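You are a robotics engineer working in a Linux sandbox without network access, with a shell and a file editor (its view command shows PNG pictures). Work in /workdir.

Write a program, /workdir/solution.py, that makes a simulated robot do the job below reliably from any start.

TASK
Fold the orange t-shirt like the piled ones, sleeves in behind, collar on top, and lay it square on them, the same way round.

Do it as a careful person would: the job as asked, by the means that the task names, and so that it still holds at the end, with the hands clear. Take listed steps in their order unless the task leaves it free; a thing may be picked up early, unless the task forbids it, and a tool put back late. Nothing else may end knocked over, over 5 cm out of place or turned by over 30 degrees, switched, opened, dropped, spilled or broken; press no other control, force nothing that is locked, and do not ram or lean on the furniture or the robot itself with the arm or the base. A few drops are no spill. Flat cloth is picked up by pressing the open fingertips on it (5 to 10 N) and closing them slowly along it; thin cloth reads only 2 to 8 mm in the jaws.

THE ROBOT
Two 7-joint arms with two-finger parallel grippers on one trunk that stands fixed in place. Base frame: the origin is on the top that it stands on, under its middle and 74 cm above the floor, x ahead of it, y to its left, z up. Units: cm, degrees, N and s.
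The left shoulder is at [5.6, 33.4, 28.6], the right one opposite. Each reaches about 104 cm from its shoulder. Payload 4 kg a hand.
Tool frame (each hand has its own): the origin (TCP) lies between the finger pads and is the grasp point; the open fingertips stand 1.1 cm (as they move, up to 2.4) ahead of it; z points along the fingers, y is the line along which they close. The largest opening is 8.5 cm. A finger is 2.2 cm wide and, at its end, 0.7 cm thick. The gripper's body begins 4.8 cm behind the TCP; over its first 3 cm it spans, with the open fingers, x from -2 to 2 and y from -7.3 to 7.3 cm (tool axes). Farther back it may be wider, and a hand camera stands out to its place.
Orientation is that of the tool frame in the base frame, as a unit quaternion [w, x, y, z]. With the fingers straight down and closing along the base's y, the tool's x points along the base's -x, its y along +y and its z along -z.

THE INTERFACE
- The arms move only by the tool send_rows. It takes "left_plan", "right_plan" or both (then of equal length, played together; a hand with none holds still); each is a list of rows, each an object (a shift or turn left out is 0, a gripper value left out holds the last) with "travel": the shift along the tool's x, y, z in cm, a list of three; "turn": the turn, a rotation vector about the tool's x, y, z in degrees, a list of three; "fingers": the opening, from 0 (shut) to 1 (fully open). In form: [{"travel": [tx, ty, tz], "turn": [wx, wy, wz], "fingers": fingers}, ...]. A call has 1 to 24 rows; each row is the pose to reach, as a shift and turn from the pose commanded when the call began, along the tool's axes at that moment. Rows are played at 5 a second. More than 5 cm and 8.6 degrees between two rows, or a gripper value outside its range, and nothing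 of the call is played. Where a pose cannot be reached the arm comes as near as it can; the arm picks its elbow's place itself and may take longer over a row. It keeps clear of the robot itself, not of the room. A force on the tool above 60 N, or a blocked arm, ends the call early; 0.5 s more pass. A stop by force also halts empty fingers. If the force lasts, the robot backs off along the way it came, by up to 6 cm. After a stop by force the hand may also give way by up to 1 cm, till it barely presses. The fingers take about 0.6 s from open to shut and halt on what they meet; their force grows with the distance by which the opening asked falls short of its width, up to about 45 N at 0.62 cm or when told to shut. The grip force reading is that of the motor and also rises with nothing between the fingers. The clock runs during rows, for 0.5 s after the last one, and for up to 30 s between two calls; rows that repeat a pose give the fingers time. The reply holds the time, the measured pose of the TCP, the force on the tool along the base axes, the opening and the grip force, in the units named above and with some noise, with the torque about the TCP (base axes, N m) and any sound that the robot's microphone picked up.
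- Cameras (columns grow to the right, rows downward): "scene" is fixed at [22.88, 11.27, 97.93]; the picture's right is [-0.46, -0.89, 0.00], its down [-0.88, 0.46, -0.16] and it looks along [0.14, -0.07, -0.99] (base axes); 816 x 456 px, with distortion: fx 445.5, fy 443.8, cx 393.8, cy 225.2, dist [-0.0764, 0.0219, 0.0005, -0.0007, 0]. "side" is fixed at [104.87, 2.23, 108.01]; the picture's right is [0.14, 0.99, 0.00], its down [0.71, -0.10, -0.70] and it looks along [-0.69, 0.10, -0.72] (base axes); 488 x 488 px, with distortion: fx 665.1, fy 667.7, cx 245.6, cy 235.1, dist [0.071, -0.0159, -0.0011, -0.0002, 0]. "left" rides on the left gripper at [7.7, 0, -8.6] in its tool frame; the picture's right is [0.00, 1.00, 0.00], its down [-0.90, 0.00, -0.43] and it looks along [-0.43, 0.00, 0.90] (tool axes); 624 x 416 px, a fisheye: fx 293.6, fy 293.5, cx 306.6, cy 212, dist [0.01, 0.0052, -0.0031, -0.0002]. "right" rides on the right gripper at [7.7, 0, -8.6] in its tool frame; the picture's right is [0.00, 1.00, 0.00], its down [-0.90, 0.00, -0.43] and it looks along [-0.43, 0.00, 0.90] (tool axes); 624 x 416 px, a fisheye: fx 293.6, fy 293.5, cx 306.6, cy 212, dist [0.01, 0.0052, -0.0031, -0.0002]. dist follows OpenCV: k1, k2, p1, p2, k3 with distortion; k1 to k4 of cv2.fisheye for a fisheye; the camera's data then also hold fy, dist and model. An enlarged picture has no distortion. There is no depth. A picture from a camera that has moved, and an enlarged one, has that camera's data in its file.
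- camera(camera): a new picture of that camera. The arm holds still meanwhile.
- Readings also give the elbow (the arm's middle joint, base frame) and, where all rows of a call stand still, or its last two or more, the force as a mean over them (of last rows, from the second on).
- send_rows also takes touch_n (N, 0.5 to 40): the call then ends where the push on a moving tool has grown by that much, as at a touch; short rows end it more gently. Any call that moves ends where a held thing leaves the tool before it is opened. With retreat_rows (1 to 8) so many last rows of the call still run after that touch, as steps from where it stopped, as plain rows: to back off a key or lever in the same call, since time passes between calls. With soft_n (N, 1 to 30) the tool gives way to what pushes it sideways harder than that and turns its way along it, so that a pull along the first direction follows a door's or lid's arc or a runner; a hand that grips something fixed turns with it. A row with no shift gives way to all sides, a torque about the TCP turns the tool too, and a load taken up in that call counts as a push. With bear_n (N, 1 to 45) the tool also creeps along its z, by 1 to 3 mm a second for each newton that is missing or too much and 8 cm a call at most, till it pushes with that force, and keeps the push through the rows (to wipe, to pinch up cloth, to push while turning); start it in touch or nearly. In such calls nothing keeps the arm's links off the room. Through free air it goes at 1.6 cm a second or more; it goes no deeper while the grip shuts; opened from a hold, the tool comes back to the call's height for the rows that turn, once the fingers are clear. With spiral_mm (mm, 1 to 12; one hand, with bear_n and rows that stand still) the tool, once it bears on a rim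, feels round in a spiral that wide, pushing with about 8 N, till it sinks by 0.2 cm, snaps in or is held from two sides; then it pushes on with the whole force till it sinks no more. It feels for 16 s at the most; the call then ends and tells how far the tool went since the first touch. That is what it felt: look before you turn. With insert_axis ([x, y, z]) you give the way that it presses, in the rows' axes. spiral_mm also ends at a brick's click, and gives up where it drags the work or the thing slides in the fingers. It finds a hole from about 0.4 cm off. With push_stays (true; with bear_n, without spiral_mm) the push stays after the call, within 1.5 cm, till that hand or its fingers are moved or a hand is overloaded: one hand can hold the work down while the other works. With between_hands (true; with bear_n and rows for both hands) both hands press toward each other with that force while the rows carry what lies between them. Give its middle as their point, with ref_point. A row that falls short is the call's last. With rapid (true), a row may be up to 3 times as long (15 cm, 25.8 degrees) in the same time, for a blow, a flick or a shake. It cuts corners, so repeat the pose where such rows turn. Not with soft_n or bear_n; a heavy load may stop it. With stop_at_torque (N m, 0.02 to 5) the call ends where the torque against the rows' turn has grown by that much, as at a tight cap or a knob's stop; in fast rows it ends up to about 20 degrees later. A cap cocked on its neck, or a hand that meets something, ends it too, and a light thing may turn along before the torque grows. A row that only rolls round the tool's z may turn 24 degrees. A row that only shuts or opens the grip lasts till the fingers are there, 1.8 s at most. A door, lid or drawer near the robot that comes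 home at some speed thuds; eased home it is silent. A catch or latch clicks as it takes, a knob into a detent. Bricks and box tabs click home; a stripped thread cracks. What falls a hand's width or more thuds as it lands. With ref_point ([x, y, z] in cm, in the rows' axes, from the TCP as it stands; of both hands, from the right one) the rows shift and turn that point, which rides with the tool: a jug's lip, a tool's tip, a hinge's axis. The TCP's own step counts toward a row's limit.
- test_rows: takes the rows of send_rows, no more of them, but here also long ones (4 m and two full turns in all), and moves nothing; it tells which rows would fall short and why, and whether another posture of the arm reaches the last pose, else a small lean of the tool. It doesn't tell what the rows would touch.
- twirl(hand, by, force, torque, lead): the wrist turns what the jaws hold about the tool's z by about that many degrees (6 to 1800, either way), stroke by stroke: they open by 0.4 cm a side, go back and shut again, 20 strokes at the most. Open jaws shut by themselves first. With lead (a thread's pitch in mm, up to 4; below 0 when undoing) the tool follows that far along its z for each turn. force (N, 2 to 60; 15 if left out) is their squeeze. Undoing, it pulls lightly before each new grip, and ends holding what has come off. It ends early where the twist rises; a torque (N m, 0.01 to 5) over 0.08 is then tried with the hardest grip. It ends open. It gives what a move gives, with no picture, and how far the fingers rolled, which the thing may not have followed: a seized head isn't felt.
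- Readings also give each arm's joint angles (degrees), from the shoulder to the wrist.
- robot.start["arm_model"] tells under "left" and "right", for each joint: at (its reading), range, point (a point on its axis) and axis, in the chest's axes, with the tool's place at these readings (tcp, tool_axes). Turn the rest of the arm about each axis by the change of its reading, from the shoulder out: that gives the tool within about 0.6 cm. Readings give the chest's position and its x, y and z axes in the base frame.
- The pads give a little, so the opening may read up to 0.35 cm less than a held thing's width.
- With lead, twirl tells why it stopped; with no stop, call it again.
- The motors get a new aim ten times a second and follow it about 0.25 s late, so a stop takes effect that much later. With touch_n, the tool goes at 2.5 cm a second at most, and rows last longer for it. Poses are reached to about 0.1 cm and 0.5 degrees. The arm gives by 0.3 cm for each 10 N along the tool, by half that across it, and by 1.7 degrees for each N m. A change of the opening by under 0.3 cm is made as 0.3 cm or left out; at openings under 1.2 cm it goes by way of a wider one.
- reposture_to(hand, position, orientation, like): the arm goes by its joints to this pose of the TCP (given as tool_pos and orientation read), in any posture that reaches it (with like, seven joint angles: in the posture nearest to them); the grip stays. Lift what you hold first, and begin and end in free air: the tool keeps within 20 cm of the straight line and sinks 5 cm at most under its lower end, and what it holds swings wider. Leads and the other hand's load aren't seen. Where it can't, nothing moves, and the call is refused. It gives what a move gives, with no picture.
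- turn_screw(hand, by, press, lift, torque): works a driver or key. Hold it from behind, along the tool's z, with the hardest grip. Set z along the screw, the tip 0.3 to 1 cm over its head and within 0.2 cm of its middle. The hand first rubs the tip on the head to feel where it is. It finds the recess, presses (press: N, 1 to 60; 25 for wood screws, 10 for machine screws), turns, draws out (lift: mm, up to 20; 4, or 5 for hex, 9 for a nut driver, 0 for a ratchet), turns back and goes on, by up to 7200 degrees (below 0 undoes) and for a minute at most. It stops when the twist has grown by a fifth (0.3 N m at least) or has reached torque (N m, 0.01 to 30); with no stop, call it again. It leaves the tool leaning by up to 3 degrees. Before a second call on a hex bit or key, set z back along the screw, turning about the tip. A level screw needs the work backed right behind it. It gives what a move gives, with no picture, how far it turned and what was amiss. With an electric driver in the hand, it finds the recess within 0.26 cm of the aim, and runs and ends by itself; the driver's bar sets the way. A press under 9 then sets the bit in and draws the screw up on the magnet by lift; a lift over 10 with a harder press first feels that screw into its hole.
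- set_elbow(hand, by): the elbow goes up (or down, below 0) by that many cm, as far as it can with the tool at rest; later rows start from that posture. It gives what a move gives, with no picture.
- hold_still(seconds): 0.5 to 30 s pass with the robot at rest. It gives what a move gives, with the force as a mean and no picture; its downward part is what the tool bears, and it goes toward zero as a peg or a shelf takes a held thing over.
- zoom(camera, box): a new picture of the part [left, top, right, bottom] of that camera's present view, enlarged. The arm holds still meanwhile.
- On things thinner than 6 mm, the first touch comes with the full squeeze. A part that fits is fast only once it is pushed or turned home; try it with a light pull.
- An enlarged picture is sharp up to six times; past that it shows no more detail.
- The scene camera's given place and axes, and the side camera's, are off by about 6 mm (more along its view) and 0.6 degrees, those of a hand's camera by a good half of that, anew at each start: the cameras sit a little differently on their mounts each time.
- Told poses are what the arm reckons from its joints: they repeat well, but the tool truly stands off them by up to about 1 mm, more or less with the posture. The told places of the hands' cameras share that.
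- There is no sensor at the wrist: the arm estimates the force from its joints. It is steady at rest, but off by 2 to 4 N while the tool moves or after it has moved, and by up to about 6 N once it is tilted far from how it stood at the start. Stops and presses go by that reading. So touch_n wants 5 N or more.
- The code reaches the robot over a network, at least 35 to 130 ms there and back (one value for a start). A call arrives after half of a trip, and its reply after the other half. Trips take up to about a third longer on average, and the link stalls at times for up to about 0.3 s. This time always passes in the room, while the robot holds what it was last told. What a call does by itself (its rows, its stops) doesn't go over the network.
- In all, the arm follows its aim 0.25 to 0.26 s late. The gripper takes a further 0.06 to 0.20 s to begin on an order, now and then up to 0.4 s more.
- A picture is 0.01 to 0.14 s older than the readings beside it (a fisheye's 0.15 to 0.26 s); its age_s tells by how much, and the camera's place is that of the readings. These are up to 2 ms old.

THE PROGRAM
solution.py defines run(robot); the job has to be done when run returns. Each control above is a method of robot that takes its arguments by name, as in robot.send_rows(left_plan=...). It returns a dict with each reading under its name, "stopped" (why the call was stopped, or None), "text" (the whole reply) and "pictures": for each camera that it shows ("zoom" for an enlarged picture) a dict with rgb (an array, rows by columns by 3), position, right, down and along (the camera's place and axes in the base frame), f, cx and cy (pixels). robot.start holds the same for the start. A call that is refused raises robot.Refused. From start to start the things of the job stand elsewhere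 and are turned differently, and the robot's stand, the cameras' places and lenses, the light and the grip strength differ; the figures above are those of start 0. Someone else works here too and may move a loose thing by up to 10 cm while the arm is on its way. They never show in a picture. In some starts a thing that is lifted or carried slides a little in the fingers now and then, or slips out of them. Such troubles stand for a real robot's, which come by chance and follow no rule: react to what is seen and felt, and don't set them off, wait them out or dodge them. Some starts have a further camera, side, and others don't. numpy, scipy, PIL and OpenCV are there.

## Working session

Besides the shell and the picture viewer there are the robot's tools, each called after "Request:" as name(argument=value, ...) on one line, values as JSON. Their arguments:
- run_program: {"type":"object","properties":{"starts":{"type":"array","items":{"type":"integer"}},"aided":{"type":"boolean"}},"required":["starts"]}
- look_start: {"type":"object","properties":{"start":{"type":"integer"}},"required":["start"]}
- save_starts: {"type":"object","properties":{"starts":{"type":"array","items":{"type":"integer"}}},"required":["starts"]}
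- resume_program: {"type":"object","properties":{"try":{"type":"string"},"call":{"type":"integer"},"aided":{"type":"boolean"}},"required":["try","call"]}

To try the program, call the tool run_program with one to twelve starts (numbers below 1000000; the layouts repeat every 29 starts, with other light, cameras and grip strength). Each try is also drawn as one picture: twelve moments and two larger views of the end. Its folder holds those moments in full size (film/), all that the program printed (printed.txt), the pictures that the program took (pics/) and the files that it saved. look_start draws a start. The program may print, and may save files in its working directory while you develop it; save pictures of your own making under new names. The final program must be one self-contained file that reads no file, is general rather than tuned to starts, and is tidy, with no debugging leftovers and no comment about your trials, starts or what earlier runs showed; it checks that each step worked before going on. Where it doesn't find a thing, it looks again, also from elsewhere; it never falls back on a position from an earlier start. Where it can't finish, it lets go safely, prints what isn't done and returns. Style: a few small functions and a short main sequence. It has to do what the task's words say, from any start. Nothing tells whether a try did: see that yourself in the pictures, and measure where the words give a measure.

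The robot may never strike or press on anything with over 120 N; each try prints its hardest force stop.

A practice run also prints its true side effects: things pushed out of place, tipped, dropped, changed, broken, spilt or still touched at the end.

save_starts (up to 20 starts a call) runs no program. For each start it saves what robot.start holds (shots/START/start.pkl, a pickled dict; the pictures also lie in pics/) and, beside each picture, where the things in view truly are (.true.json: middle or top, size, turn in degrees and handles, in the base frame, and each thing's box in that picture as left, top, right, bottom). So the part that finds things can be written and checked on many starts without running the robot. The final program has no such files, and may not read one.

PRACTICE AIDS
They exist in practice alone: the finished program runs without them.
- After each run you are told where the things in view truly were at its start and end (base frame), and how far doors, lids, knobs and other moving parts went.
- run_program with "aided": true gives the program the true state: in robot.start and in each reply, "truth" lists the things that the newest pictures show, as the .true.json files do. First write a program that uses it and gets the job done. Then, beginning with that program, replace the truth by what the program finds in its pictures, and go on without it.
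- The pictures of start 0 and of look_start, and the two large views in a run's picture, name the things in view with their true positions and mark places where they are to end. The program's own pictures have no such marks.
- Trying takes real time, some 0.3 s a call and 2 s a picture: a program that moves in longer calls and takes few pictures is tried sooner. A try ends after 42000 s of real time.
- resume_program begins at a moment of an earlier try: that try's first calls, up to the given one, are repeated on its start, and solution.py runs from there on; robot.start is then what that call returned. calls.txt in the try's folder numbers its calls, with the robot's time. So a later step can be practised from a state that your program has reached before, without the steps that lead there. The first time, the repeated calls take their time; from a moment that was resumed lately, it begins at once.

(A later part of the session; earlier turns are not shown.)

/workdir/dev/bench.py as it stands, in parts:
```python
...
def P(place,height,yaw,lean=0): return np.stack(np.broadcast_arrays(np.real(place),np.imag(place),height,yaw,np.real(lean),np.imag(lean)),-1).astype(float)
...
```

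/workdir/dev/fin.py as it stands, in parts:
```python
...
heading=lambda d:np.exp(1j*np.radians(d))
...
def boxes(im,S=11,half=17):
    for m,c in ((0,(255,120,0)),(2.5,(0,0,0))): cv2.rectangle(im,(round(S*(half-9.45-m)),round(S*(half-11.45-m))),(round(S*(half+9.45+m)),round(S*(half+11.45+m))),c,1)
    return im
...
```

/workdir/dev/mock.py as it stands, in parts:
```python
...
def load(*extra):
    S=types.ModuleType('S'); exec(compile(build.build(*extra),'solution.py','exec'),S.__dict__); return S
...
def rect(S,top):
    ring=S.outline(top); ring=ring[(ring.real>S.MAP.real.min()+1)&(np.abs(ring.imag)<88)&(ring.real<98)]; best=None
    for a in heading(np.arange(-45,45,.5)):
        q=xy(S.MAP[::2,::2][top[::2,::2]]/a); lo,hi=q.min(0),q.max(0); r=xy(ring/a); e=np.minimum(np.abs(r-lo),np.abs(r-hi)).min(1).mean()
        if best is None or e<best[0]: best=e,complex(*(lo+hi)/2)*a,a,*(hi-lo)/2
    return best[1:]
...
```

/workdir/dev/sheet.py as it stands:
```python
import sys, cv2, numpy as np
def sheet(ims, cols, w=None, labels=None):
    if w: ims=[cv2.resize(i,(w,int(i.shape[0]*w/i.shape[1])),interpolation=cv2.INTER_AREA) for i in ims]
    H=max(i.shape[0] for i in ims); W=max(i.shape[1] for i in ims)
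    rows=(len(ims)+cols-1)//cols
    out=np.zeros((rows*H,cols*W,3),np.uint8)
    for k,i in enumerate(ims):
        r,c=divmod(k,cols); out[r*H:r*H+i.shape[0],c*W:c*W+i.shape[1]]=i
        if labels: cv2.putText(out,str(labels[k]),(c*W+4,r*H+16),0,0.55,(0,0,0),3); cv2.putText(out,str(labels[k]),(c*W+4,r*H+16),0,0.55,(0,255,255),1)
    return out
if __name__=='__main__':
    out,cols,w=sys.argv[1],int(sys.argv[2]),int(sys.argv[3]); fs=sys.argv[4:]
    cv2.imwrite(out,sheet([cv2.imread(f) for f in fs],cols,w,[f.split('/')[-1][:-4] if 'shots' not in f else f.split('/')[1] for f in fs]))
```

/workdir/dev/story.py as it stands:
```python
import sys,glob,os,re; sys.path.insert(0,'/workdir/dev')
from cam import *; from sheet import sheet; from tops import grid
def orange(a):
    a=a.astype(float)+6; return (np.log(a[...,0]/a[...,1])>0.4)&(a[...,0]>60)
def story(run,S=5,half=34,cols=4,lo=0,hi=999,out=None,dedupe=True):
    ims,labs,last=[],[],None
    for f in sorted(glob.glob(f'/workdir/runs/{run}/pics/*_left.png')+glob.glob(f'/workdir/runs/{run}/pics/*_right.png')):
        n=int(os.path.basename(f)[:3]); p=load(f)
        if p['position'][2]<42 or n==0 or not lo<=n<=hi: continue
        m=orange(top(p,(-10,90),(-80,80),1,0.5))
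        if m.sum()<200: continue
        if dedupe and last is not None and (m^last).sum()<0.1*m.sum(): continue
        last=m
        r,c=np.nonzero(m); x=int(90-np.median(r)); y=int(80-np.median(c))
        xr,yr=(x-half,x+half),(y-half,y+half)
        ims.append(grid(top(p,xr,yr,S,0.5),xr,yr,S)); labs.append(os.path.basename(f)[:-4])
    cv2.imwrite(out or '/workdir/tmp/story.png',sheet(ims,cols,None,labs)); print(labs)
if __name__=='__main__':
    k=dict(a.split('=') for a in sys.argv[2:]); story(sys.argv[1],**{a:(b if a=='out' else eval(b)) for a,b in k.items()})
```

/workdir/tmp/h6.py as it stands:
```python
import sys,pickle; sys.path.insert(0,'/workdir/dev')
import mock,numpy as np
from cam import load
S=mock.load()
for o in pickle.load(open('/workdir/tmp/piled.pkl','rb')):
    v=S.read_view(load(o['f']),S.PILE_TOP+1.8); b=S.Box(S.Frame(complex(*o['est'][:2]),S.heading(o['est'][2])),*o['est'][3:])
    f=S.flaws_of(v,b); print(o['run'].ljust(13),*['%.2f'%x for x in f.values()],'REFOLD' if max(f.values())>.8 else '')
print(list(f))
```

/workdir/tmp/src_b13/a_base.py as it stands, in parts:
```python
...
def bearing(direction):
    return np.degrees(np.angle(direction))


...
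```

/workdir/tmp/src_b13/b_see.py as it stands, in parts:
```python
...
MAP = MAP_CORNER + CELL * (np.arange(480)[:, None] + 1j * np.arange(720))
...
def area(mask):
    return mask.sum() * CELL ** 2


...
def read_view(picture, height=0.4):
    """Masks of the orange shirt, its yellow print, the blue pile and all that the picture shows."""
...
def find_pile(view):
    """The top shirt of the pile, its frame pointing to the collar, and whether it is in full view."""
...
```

```bash
cd /workdir; cat dev/stories.py; ls runs/025_start581/pics | head -20; ls runs/025_start581/pics/*.png | wc -l; cat runs/025_start581/pics/011_*.json | head -c 900
```

```text
import sys; sys.path.insert(0,'/workdir/dev')
from story import *
k=dict(S=2.7,half=34,cols=8,lo=9); out='/workdir/tmp/a.png'; ims=[]
for a in sys.argv[1:]:
    if a.startswith('out='): out=a[4:]
    elif '=' in a: k[a.split('=')[0]]=eval(a.split('=')[1])
for r in sys.argv[1:]:
    if '=' not in r: story(r,**k,out='/workdir/tmp/s.png'); ims.append(cv2.imread('/workdir/tmp/s.png'))
W=max(i.shape[1] for i in ims); cv2.imwrite(out,np.vstack([np.pad(i,((0,6),(0,W-i.shape[1]),(0,0))) for i in ims]))
000_left.json
000_left.png
000_right.json
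000_right.png
000_scene.json
000_scene.png
000_side.json
000_side.png
005_left.json
005_left.png
006_right.json
006_right.png
008_left.json
008_left.png
011_left.json
011_left.png
014_right.json
014_right.png
024_left.json
024_left.png
136
{"position": [27.14, -1.88, 57.47], "right": [-0.8532, -0.5216, -0.0027], "down": [-0.4875, 0.7955, 0.36], "along": [-0.1856, 0.3085, -0.933], "f": 293.6, "cx": 306.6, "cy": 212.0, "fy": 293.5, "dist": [0.01, 0.0052, -0.0031, -0.0002], "model": "fisheye", "age_s": 0.234}
```

```bash
cd /workdir; cat dev/story.py; python3 dev/stories.py 025_start581 S=3.6 cols=8 half=34
```

```text
import sys,glob,os,re; sys.path.insert(0,'/workdir/dev')
from cam import *; from sheet import sheet; from tops import grid
def orange(a):
    a=a.astype(float)+6; return (np.log(a[...,0]/a[...,1])>0.4)&(a[...,0]>60)
def story(run,S=5,half=34,cols=4,lo=0,hi=999,out=None,dedupe=True):
    ims,labs,last=[],[],None
    for f in sorted(glob.glob(f'/workdir/runs/{run}/pics/*_left.png')+glob.glob(f'/workdir/runs/{run}/pics/*_right.png')):
        n=int(os.path.basename(f)[:3]); p=load(f)
        if p['position'][2]<42 or n==0 or not lo<=n<=hi: continue
        m=orange(top(p,(-10,90),(-80,80),1,0.5))
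        if m.sum()<200: continue
        if dedupe and last is not None and (m^last).sum()<0.1*m.sum(): continue
        last=m
        r,c=np.nonzero(m); x=int(90-np.median(r)); y=int(80-np.median(c))
        xr,yr=(x-half,x+half),(y-half,y+half)
        ims.append(grid(top(p,xr,yr,S,0.5),xr,yr,S)); labs.append(os.path.basename(f)[:-4])
    cv2.imwrite(out or '/workdir/tmp/story.png',sheet(ims,cols,None,labs)); print(labs)
if __name__=='__main__':
    k=dict(a.split('=') for a in sys.argv[2:]); story(sys.argv[1],**{a:(b if a=='out' else eval(b)) for a,b in k.items()})
['011_left', '024_left', '044_left', '062_left', '079_left', '094_left', '109_left', '136_left', '150_left', '163_right', '181_left', '194_left', '207_left', '222_left', '235_left', '250_left', '263_left', '265_left', '278_left', '295_left', '313_left', '326_left', '340_left', '350_right', '366_left', '379_left', '391_right', '409_left', '424_left', '436_right', '453_left', '467_left', '478_right', '494_left', '508_left', '523_left', '537_left', '549_left', '561_right', '582_left', '597_left', '608_right', '624_left', '637_left', '648_right']
```

View /workdir/tmp/a.png

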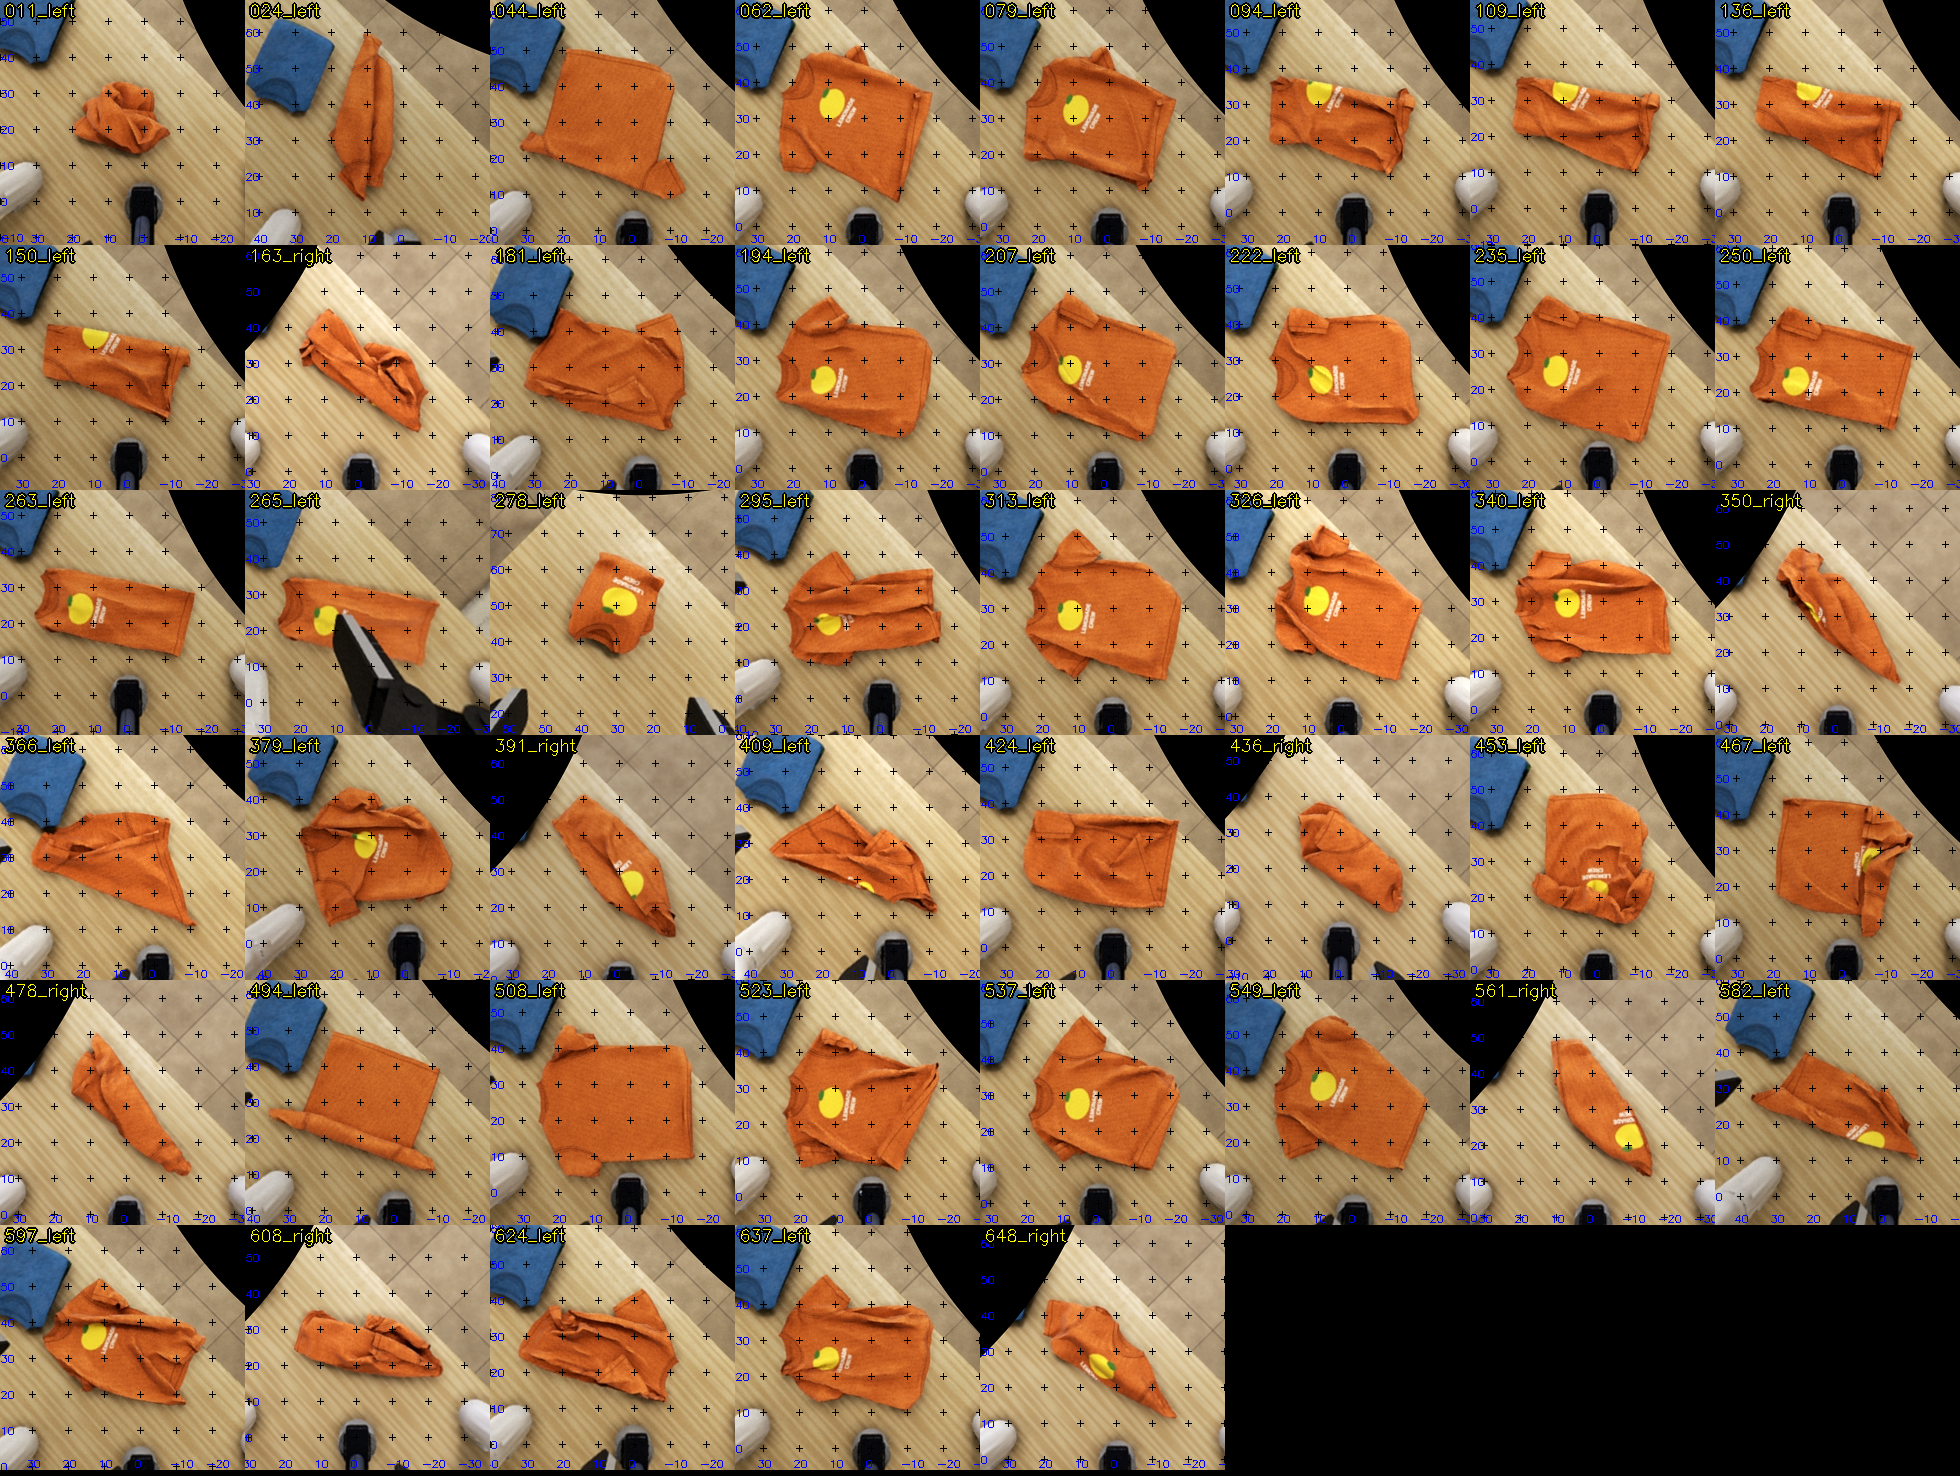

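```bash
cd /workdir; python3 dev/stories.py 025_start597 025_start603 S=3.6 cols=8 half=34; cp tmp/a.png tmp/b.png; python3 dev/stories.py 025_start595 025_start599 025_start606 S=3.6 cols=8 half=34
```

```text
['011_left', '026_right', '032_left', '049_right', '055_left', '070_right', '090_left', '106_left', '121_left', '137_left', '154_left', '169_left', '171_left', '184_left', '199_left', '211_right', '229_left', '244_left', '257_right', '270_right', '282_right', '299_left', '316_left', '330_left', '343_left', '354_left', '372_left', '386_right', '402_right', '407_left', '430_left', '434_left']
['011_right', '026_right', '046_right', '065_right', '082_right', '096_right', '098_left', '114_left', '133_right', '144_right', '160_right', '176_right', '191_right', '205_right', '219_right', '231_right', '248_right', '263_right', '276_right', '292_right', '306_right', '321_right', '334_right', '351_right', '369_right', '384_right', '395_right', '411_right', '426_right', '436_right', '452_right', '465_right', '480_right', '500_right', '511_right', '527_right', '542_right', '554_right', '569_right', '581_right', '583_left', '596_left']
['011_right', '026_right', '045_right', '064_right', '079_right', '093_right', '109_right', '123_right', '139_right', '153_right', '155_left', '171_left', '185_right', '196_right', '214_right', '228_right', '242_right', '255_right', '269_right', '283_right', '296_right', '299_left', '313_left', '327_right', '341_right', '358_right', '374_right', '389_right', '401_right', '403_left', '416_left']
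['011_right', '024_left', '044_left', '063_left', '081_left', '097_left', '111_left', '139_left', '142_left', '155_left']
['011_right', '025_right', '047_right', '066_right', '083_right', '098_right', '101_left', '119_left']
```

View /workdir/tmp/b.png

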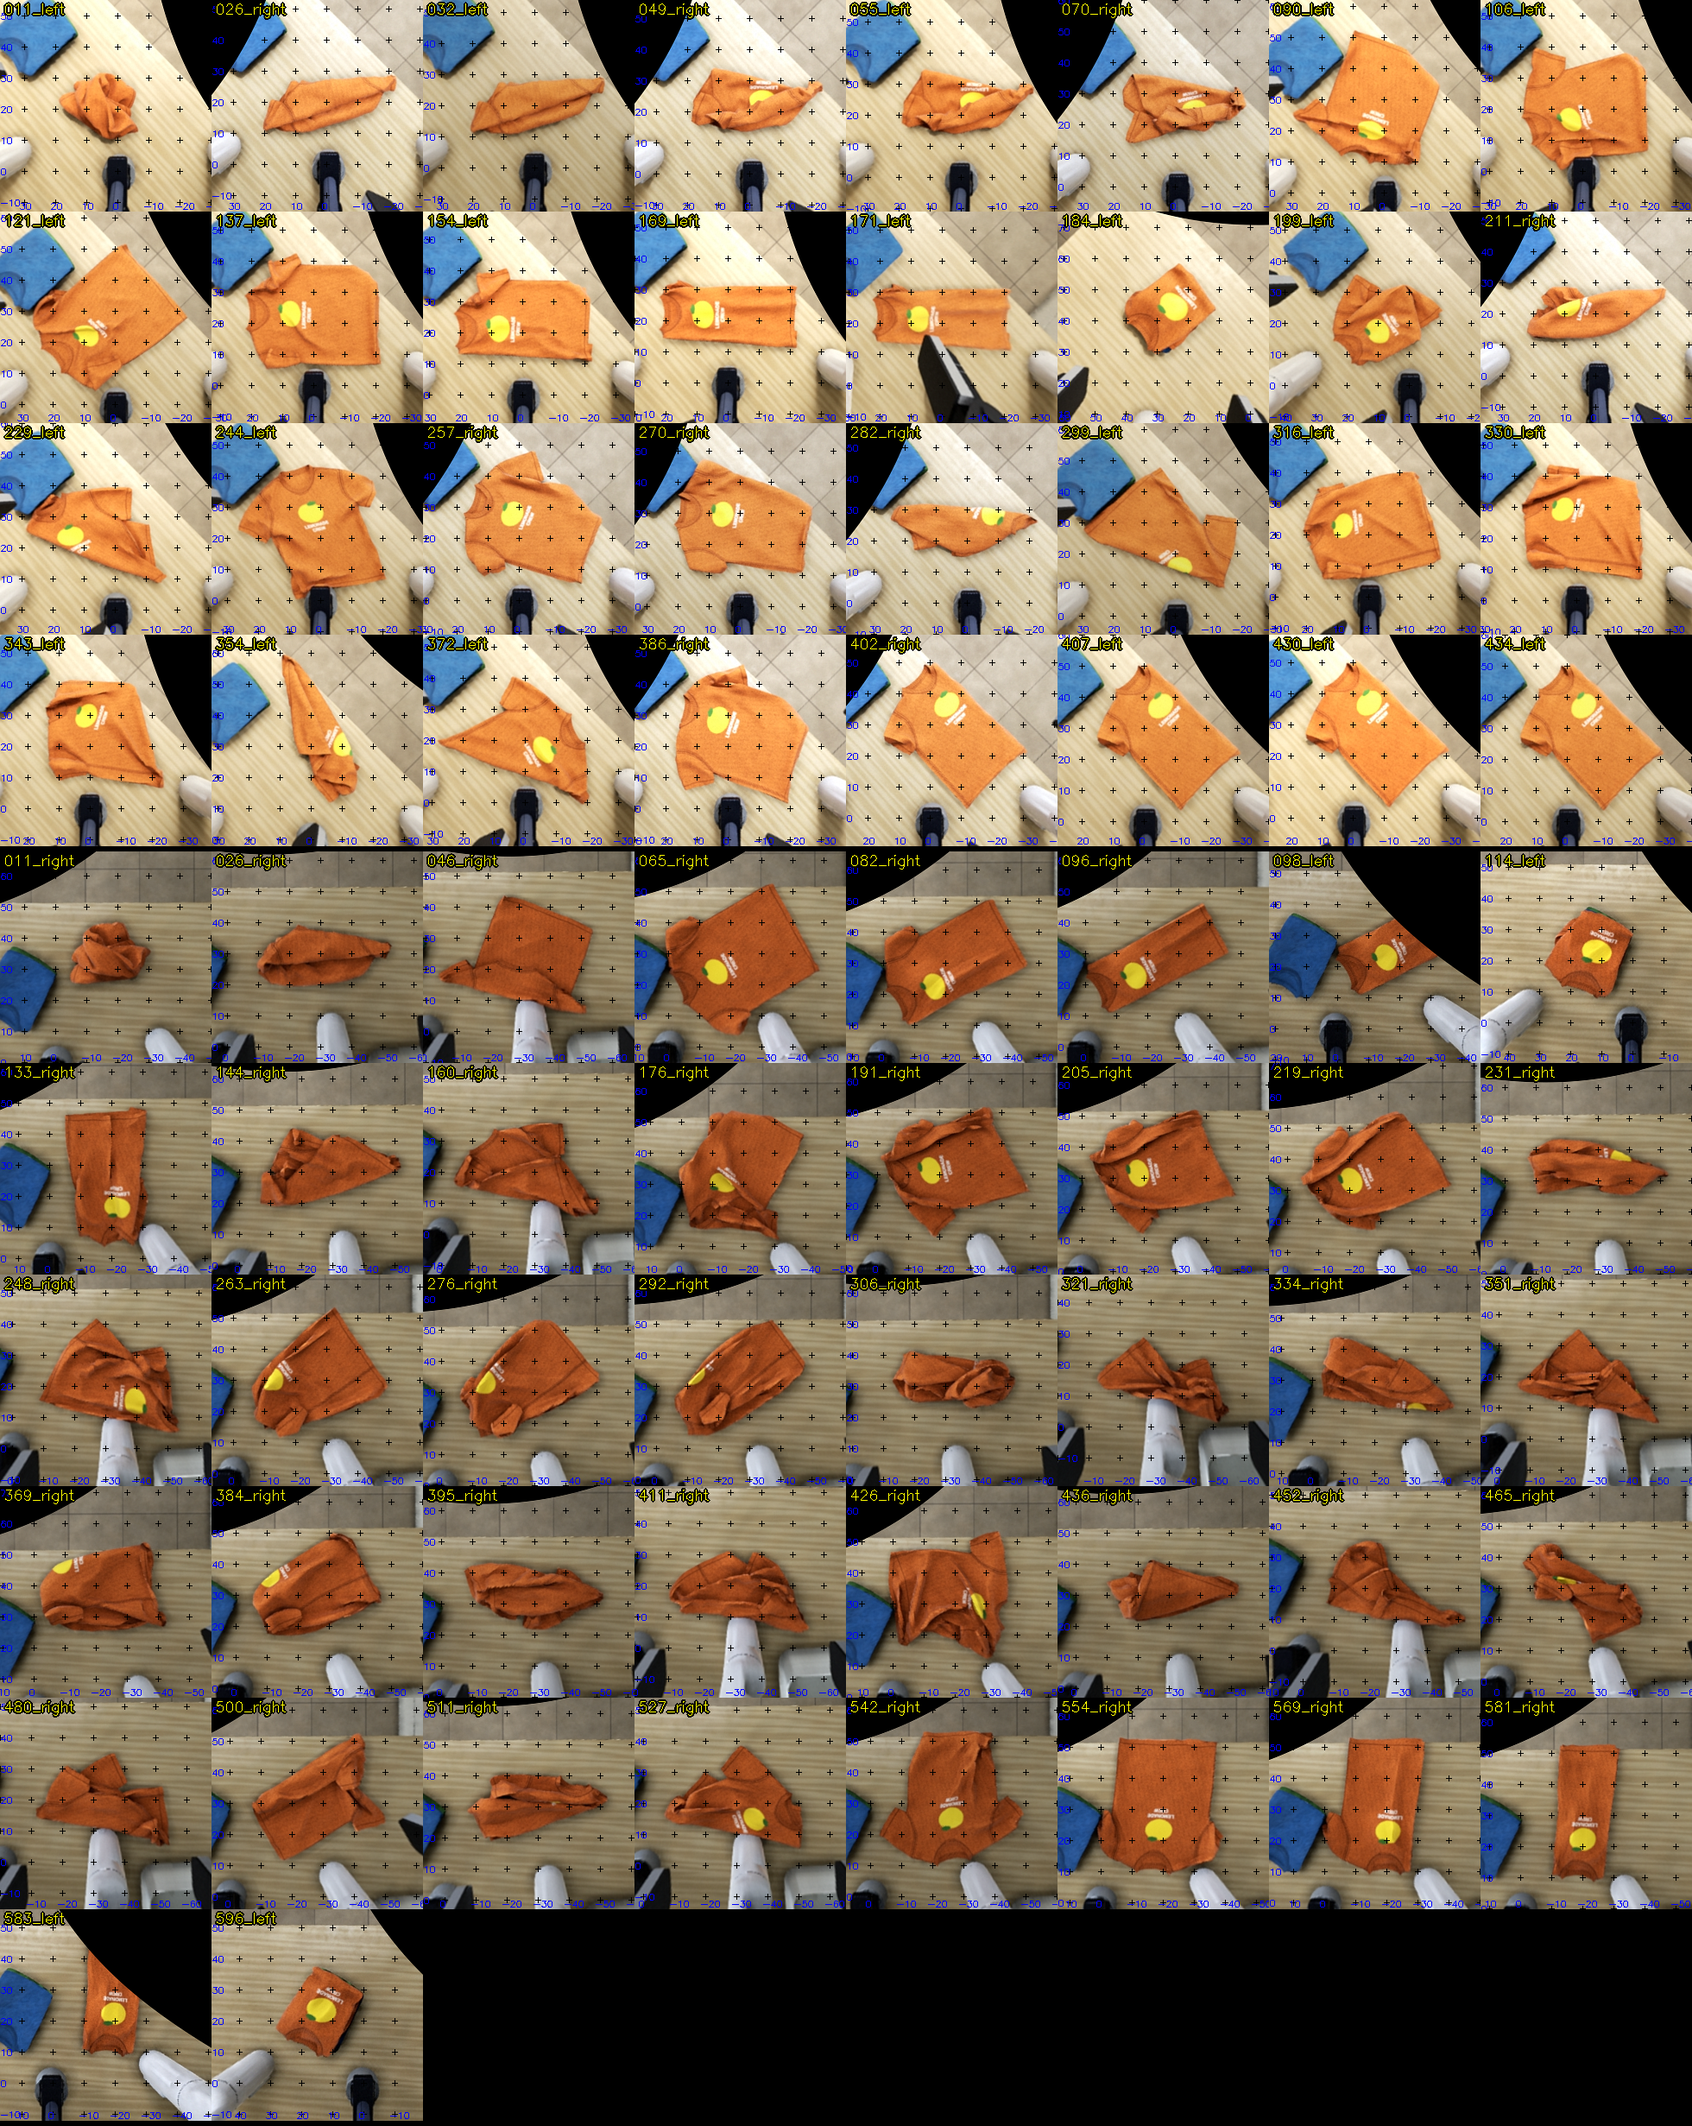

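View /workdir/tmp/a.png

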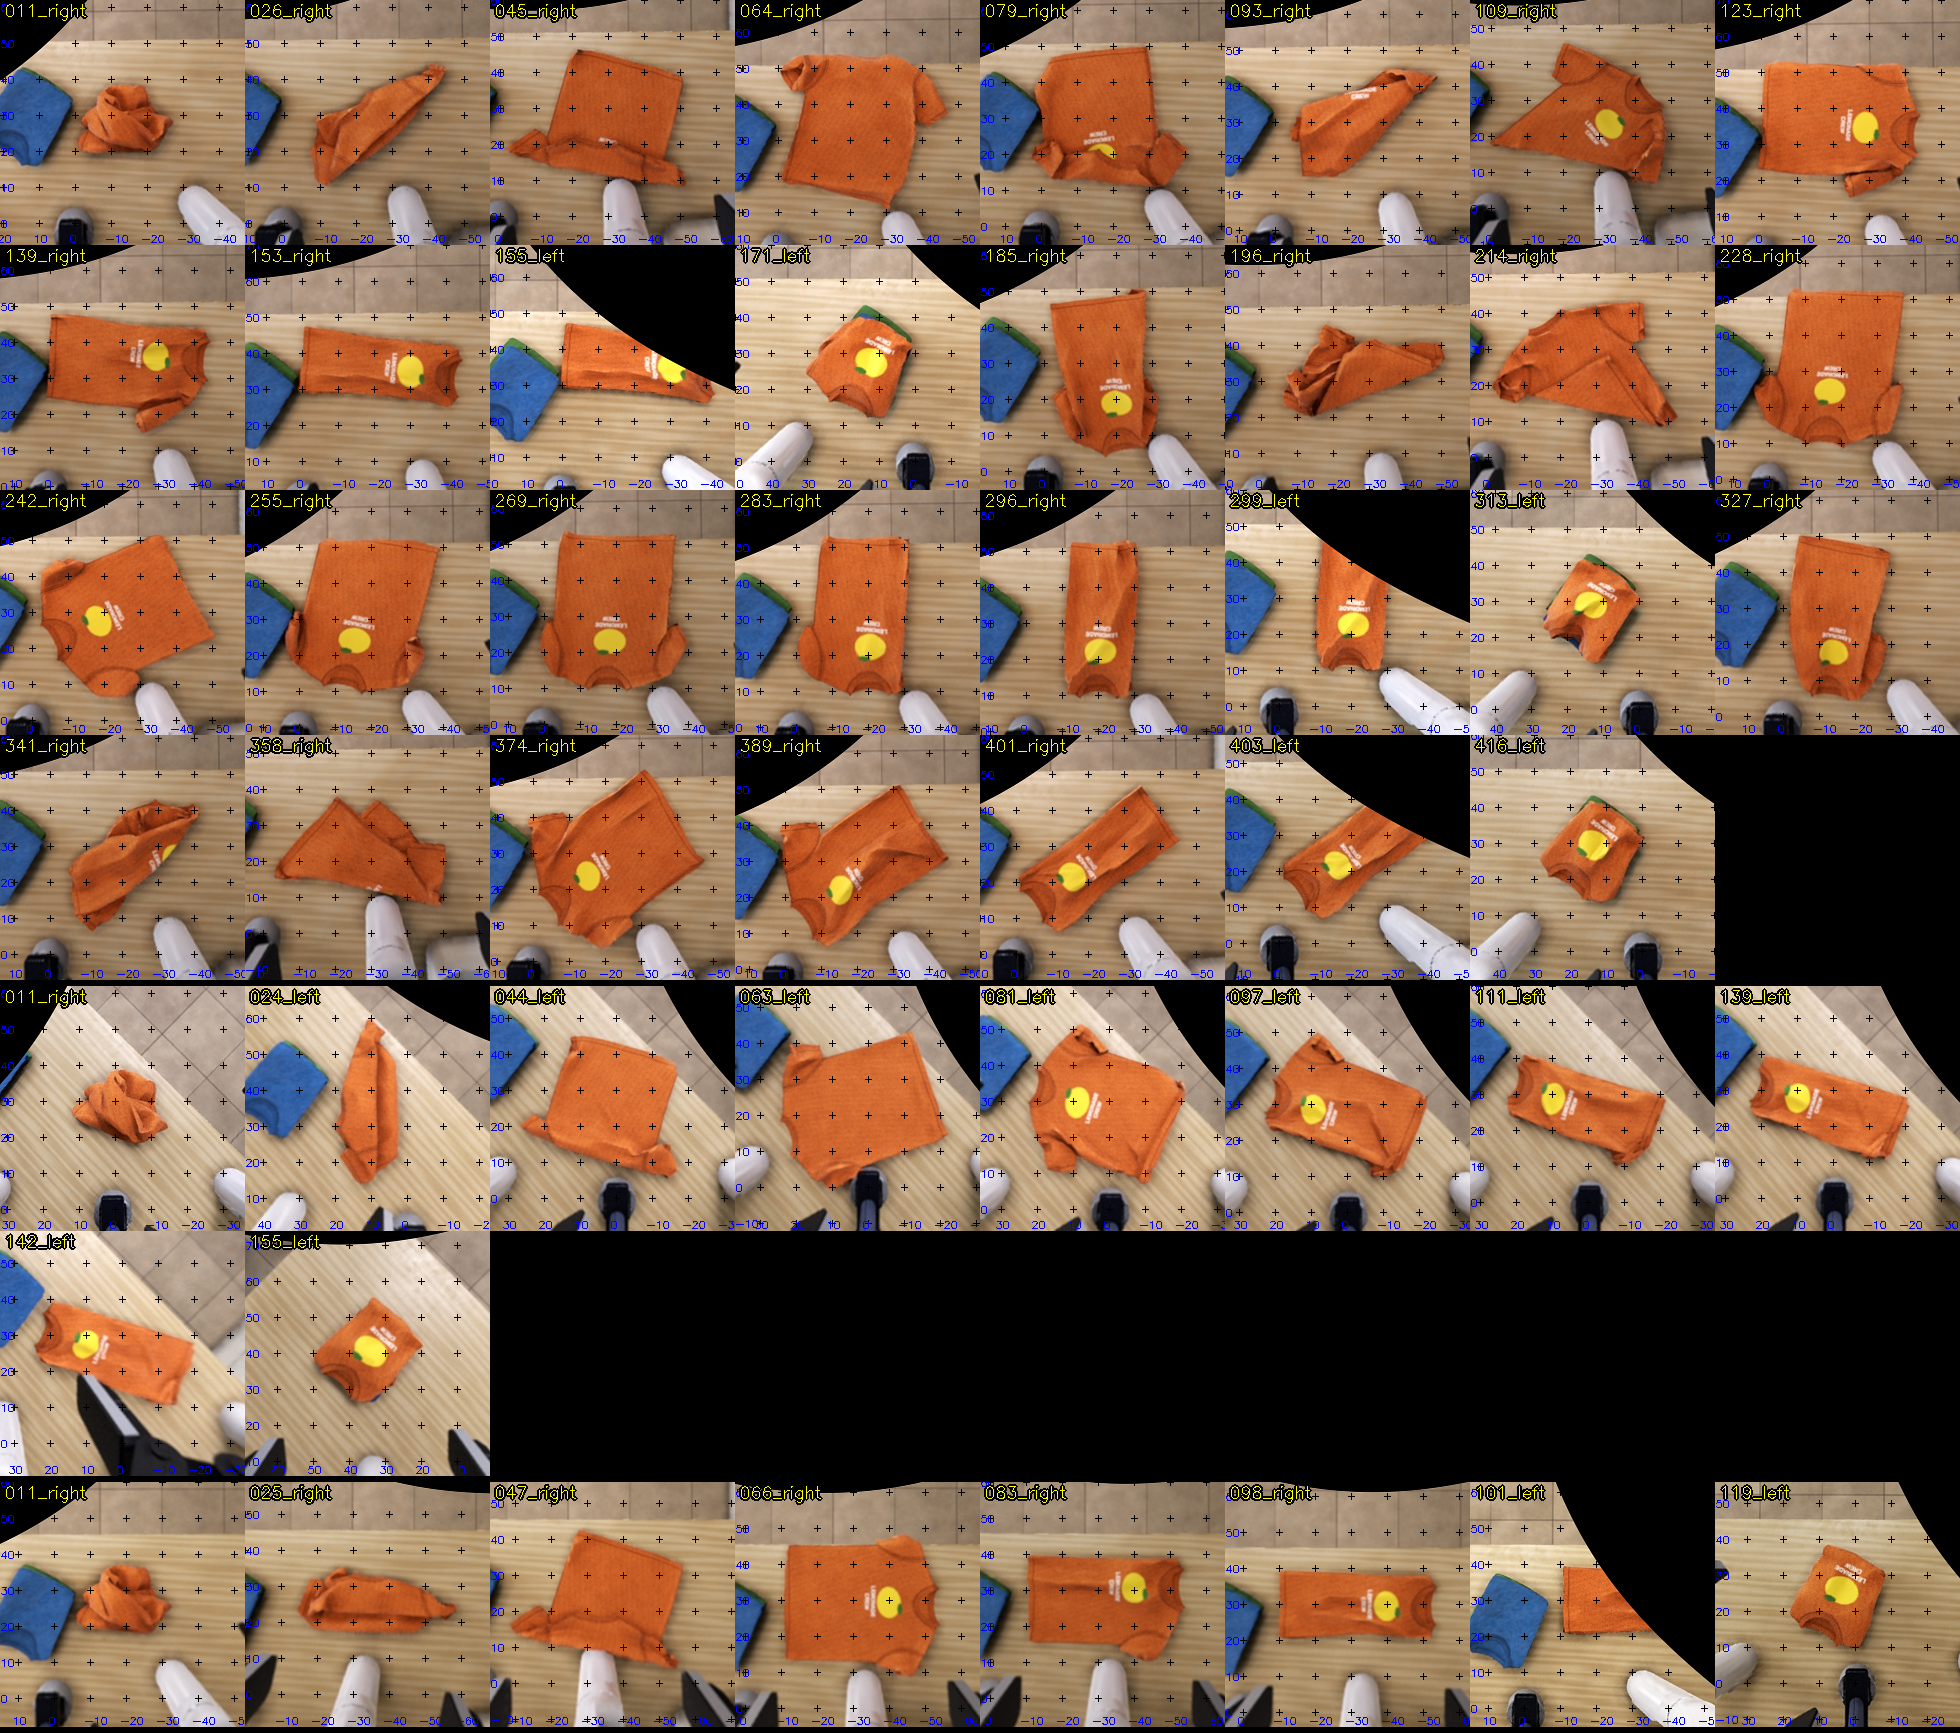

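```bash
cd /workdir; cat dev/fin.py | head -40; cat > tmp/k1.py <<'EOF'
"""offline: table estimates and piled results of clean runs"""
import sys,glob,os,re,pickle; sys.path.insert(0,'/workdir/dev')
import mock; from fin import *
from multiprocessing import Pool
S=mock.load()
def pics(run): return [f for f in sorted(glob.glob(f'/workdir/runs/{run}/pics/*_left.png')+glob.glob(f'/workdir/runs/{run}/pics/*_right.png')) if not os.path.basename(f).startswith('000')]
def job(run):
    out=[]; pile=None
    for f in pics(run):
        p=load(f)
        if p['position'][2]<42: continue
        v=S.read_view(p,S.PILE_TOP-1.2)
        if S.area(v.blue)>200:
            b,whole=S.find_pile(v); d=abs(complex(*p['position'][:2])-b.frame.origin)
            if whole and (pile is None or d<20): pile=b
        elif pile and S.area(v.shirt)>200 and abs(S.MAP[v.shirt].mean()-pile.frame.origin)<5:
            out.append(dict(run=run,f=f,est=[pile.frame.origin.real,pile.frame.origin.imag,S.bearing(pile.frame.ahead),pile.length,pile.width]))
    return out
if __name__=='__main__':
    runs=[os.path.basename(d) for d in sorted(glob.glob('/workdir/runs/%s*'%sys.argv[1]))]
    with Pool(2) as P: out=sum(P.map(job,runs,1),[])
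    pickle.dump(out,open('/workdir/tmp/piled.pkl','wb')); ims=[];labs=[]
    for o in out:
        im=rect(load(o['f']),complex(*o['est'][:2]),heading(o['est'][2]),6,11,16); ims.append(boxes(im,11,16)); labs.append(o['run'][-3:]+' '+os.path.basename(o['f'])[:3])
    cv2.imwrite('/workdir/tmp/a.png',sheet(ims,5,None,labs))
EOF
python3 tmp/k1.py 025; python3 tmp/h6.py
```

```text
import sys,glob,os,re,json; sys.path.insert(0,'/workdir/dev')
from cam import *; from sheet import sheet
heading=lambda d:np.exp(1j*np.radians(d))
def pile_of(run):
    i=int(run.split('start')[1])%29; b=[t for t in json.load(open(f'/workdir/shots/{i}/pics/000_scene.true.json'))['things'] if 'blue' in t['name']][0]
    return complex(*b['centre'][:2]),heading(b['yaw']+90)
def rect(p,o,a,z,S=11,half=17):
    g=(half-(np.arange(2*half*S)+.5)/S); W=o+a*(g[:,None]+1j*g[None]); uv=project(p,np.dstack([W.real,W.imag,np.full(W.shape,z)])).astype(np.float32)
    return cv2.remap(p['rgb'],uv[...,0],uv[...,1],cv2.INTER_CUBIC)[...,::-1].copy()
def boxes(im,S=11,half=17):
    for m,c in ((0,(255,120,0)),(2.5,(0,0,0))): cv2.rectangle(im,(round(S*(half-9.45-m)),round(S*(half-11.45-m))),(round(S*(half+9.45+m)),round(S*(half+11.45+m))),c,1)
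    return im
def crop(p,c,r=20,N=374):
    u=project(p,np.array([c]))[0]; d=np.linalg.norm(np.array(c)-p['position']); k=r/d*p['f']; M=np.float32([[N/2/k,0,N/2-u[0]*N/2/k],[0,N/2/k,N/2-u[1]*N/2/k]]); return cv2.warpAffine(p['rgb'],M,(N,N),flags=cv2.INTER_CUBIC)[...,::-1].copy()
if __name__=='__main__':
    ims=[];labs=[]
    for run in sys.argv[1:]:
        o,a=pile_of(run); F=[f for f in sorted(glob.glob(f'/workdir/runs/{run}/pics/*.png'))]; last=lambda pat,k=1:load([f for f in F if re.search(pat,f)][-k])
        ims+=[boxes(rect(last('left|right'),o,a,5.5)),crop(last('side',3),[o.real+10*a.real,o.imag+10*a.imag,16],24),crop(last('side',2),[o.real,o.imag,6]),crop(last('side'),[o.real,o.imag,6])]; labs+=[run,'','','']
    cv2.imwrite('/workdir/tmp/a.png',sheet(ims,4,None,labs))
025_start581  0.66 0.59 1.13 0.37 0.79 0.32 0.62 0.00 REFOLD
025_start583  0.39 0.57 0.54 0.21 0.61 0.42 0.08 0.00 
025_start585  0.49 0.41 0.68 0.23 0.69 0.35 0.18 0.00 
025_start588  0.18 0.33 0.28 0.23 0.46 0.21 0.08 0.00 
025_start590  0.25 0.10 0.27 0.20 0.42 0.23 0.49 0.00 
025_start591  0.13 0.21 0.42 0.33 0.53 0.30 0.02 0.00 
025_start593  0.32 0.47 0.28 0.21 0.45 0.24 0.18 0.00 
025_start595  0.83 1.59 1.16 0.43 1.10 0.40 1.33 0.00 REFOLD
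025_start595  0.41 0.06 0.47 0.62 0.69 1.11 0.23 0.00 REFOLD
025_start595  0.52 0.69 0.92 0.52 0.78 0.25 0.30 0.00 REFOLD
025_start597  0.46 0.30 0.98 0.28 0.78 0.25 0.01 0.00 REFOLD
025_start599  0.50 0.42 0.65 0.23 0.74 0.31 0.23 0.00 
025_start603  0.66 1.01 0.79 0.57 0.87 0.39 1.00 0.00 REFOLD
025_start603  0.52 0.28 0.48 1.30 0.45 0.38 0.19 0.00 REFOLD
025_start606  0.64 0.50 0.56 0.32 0.64 0.30 0.31 0.00 
['its edges are off those of the pile', 'its size is not that of the others', 'something sticks out', 'it is not smooth', 'it is not square', 'its front and collar do not show on top', 'its collar is off the middle', 'the pile shows beside it']
```

```bash
cd /workdir && md5sum solution.py && wc -l src/*.py solution.py && ls tmp | head -100 && ls dev
```

```text
f669859f22fc56b14cb962ad0e9929ec  solution.py
    68 src/a_base.py
   227 src/b_see.py
   284 src/c_arm.py
   703 src/d_job.py
  1282 solution.py
  2564 total
a.png
b.png
b1.py
b2.py
b3.py
b4.py
bg.sh
built.py
c1.py
c2.py
c3.py
c4.py
d_job_A.py
e.py
e1.py
e2.py
e3.py
e4.py
f1.py
f10.py
f11.py
f12.py
f13.py
f2.py
f3.py
f4.py
f5.py
f6.py
f7.py
f8.py
f9.py
film0.pkl
film1.pkl
film10.pkl
film11.pkl
film12.pkl
film13.pkl
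film14.pkl
film15.pkl
film16.pkl
film17.pkl
film18.pkl
film19.pkl
film2.pkl
film20.pkl
film21.pkl
film22.pkl
film23.pkl
film24.pkl
film25.pkl
film26.pkl
film27.pkl
film28.pkl
film3.pkl
film4.pkl
film5.pkl
film6.pkl
film7.pkl
film8.pkl
film9.pkl
g1.py
g2.py
g3.py
g4.py
g5.py
h1.py
h2.py
h3.py
h4.py
h5.py
h6.py
h7.py
heap.pkl
heap_B10h19_0.pkl
heap_B10h19_1.pkl
heap_B10h19_2.pkl
heap_B10h19_3.pkl
heap_B13_1.pkl
heap_B13_3.pkl
heap_B14h20kindgridMUS04MUT09_1.pkl
heap_B14h20kindgridMUS04MUT09_3.pkl
heap_B22_0.pkl
heap_B22_2.pkl
heap_B7_0.pkl
heap_B7_2.pkl
heap_B8h255kindgrid_0.pkl
heap_B8h255kindgrid_2.pkl
i1.py
i2.py
i3.py
i4.py
ik2.py
j1.py
j2.py
j3.py
j4.py
j5.py
j6.py
j7.py
k1.py
base0.py
base1.py
bench.py
brief.py
build.py
cam.py
cloth.py
e1.py
e2.py
e3.py
e4.py
edit.py
fin.py
harness.py
ideal.py
ids.py
ik.py
jit.py
kin.py
lg.py
mock.py
mock0.py
mock1.py
q.py
replay.py
rows.py
sheet.py
stories.py
story.py
strips.py
tops.py
variants.py
world.py
```

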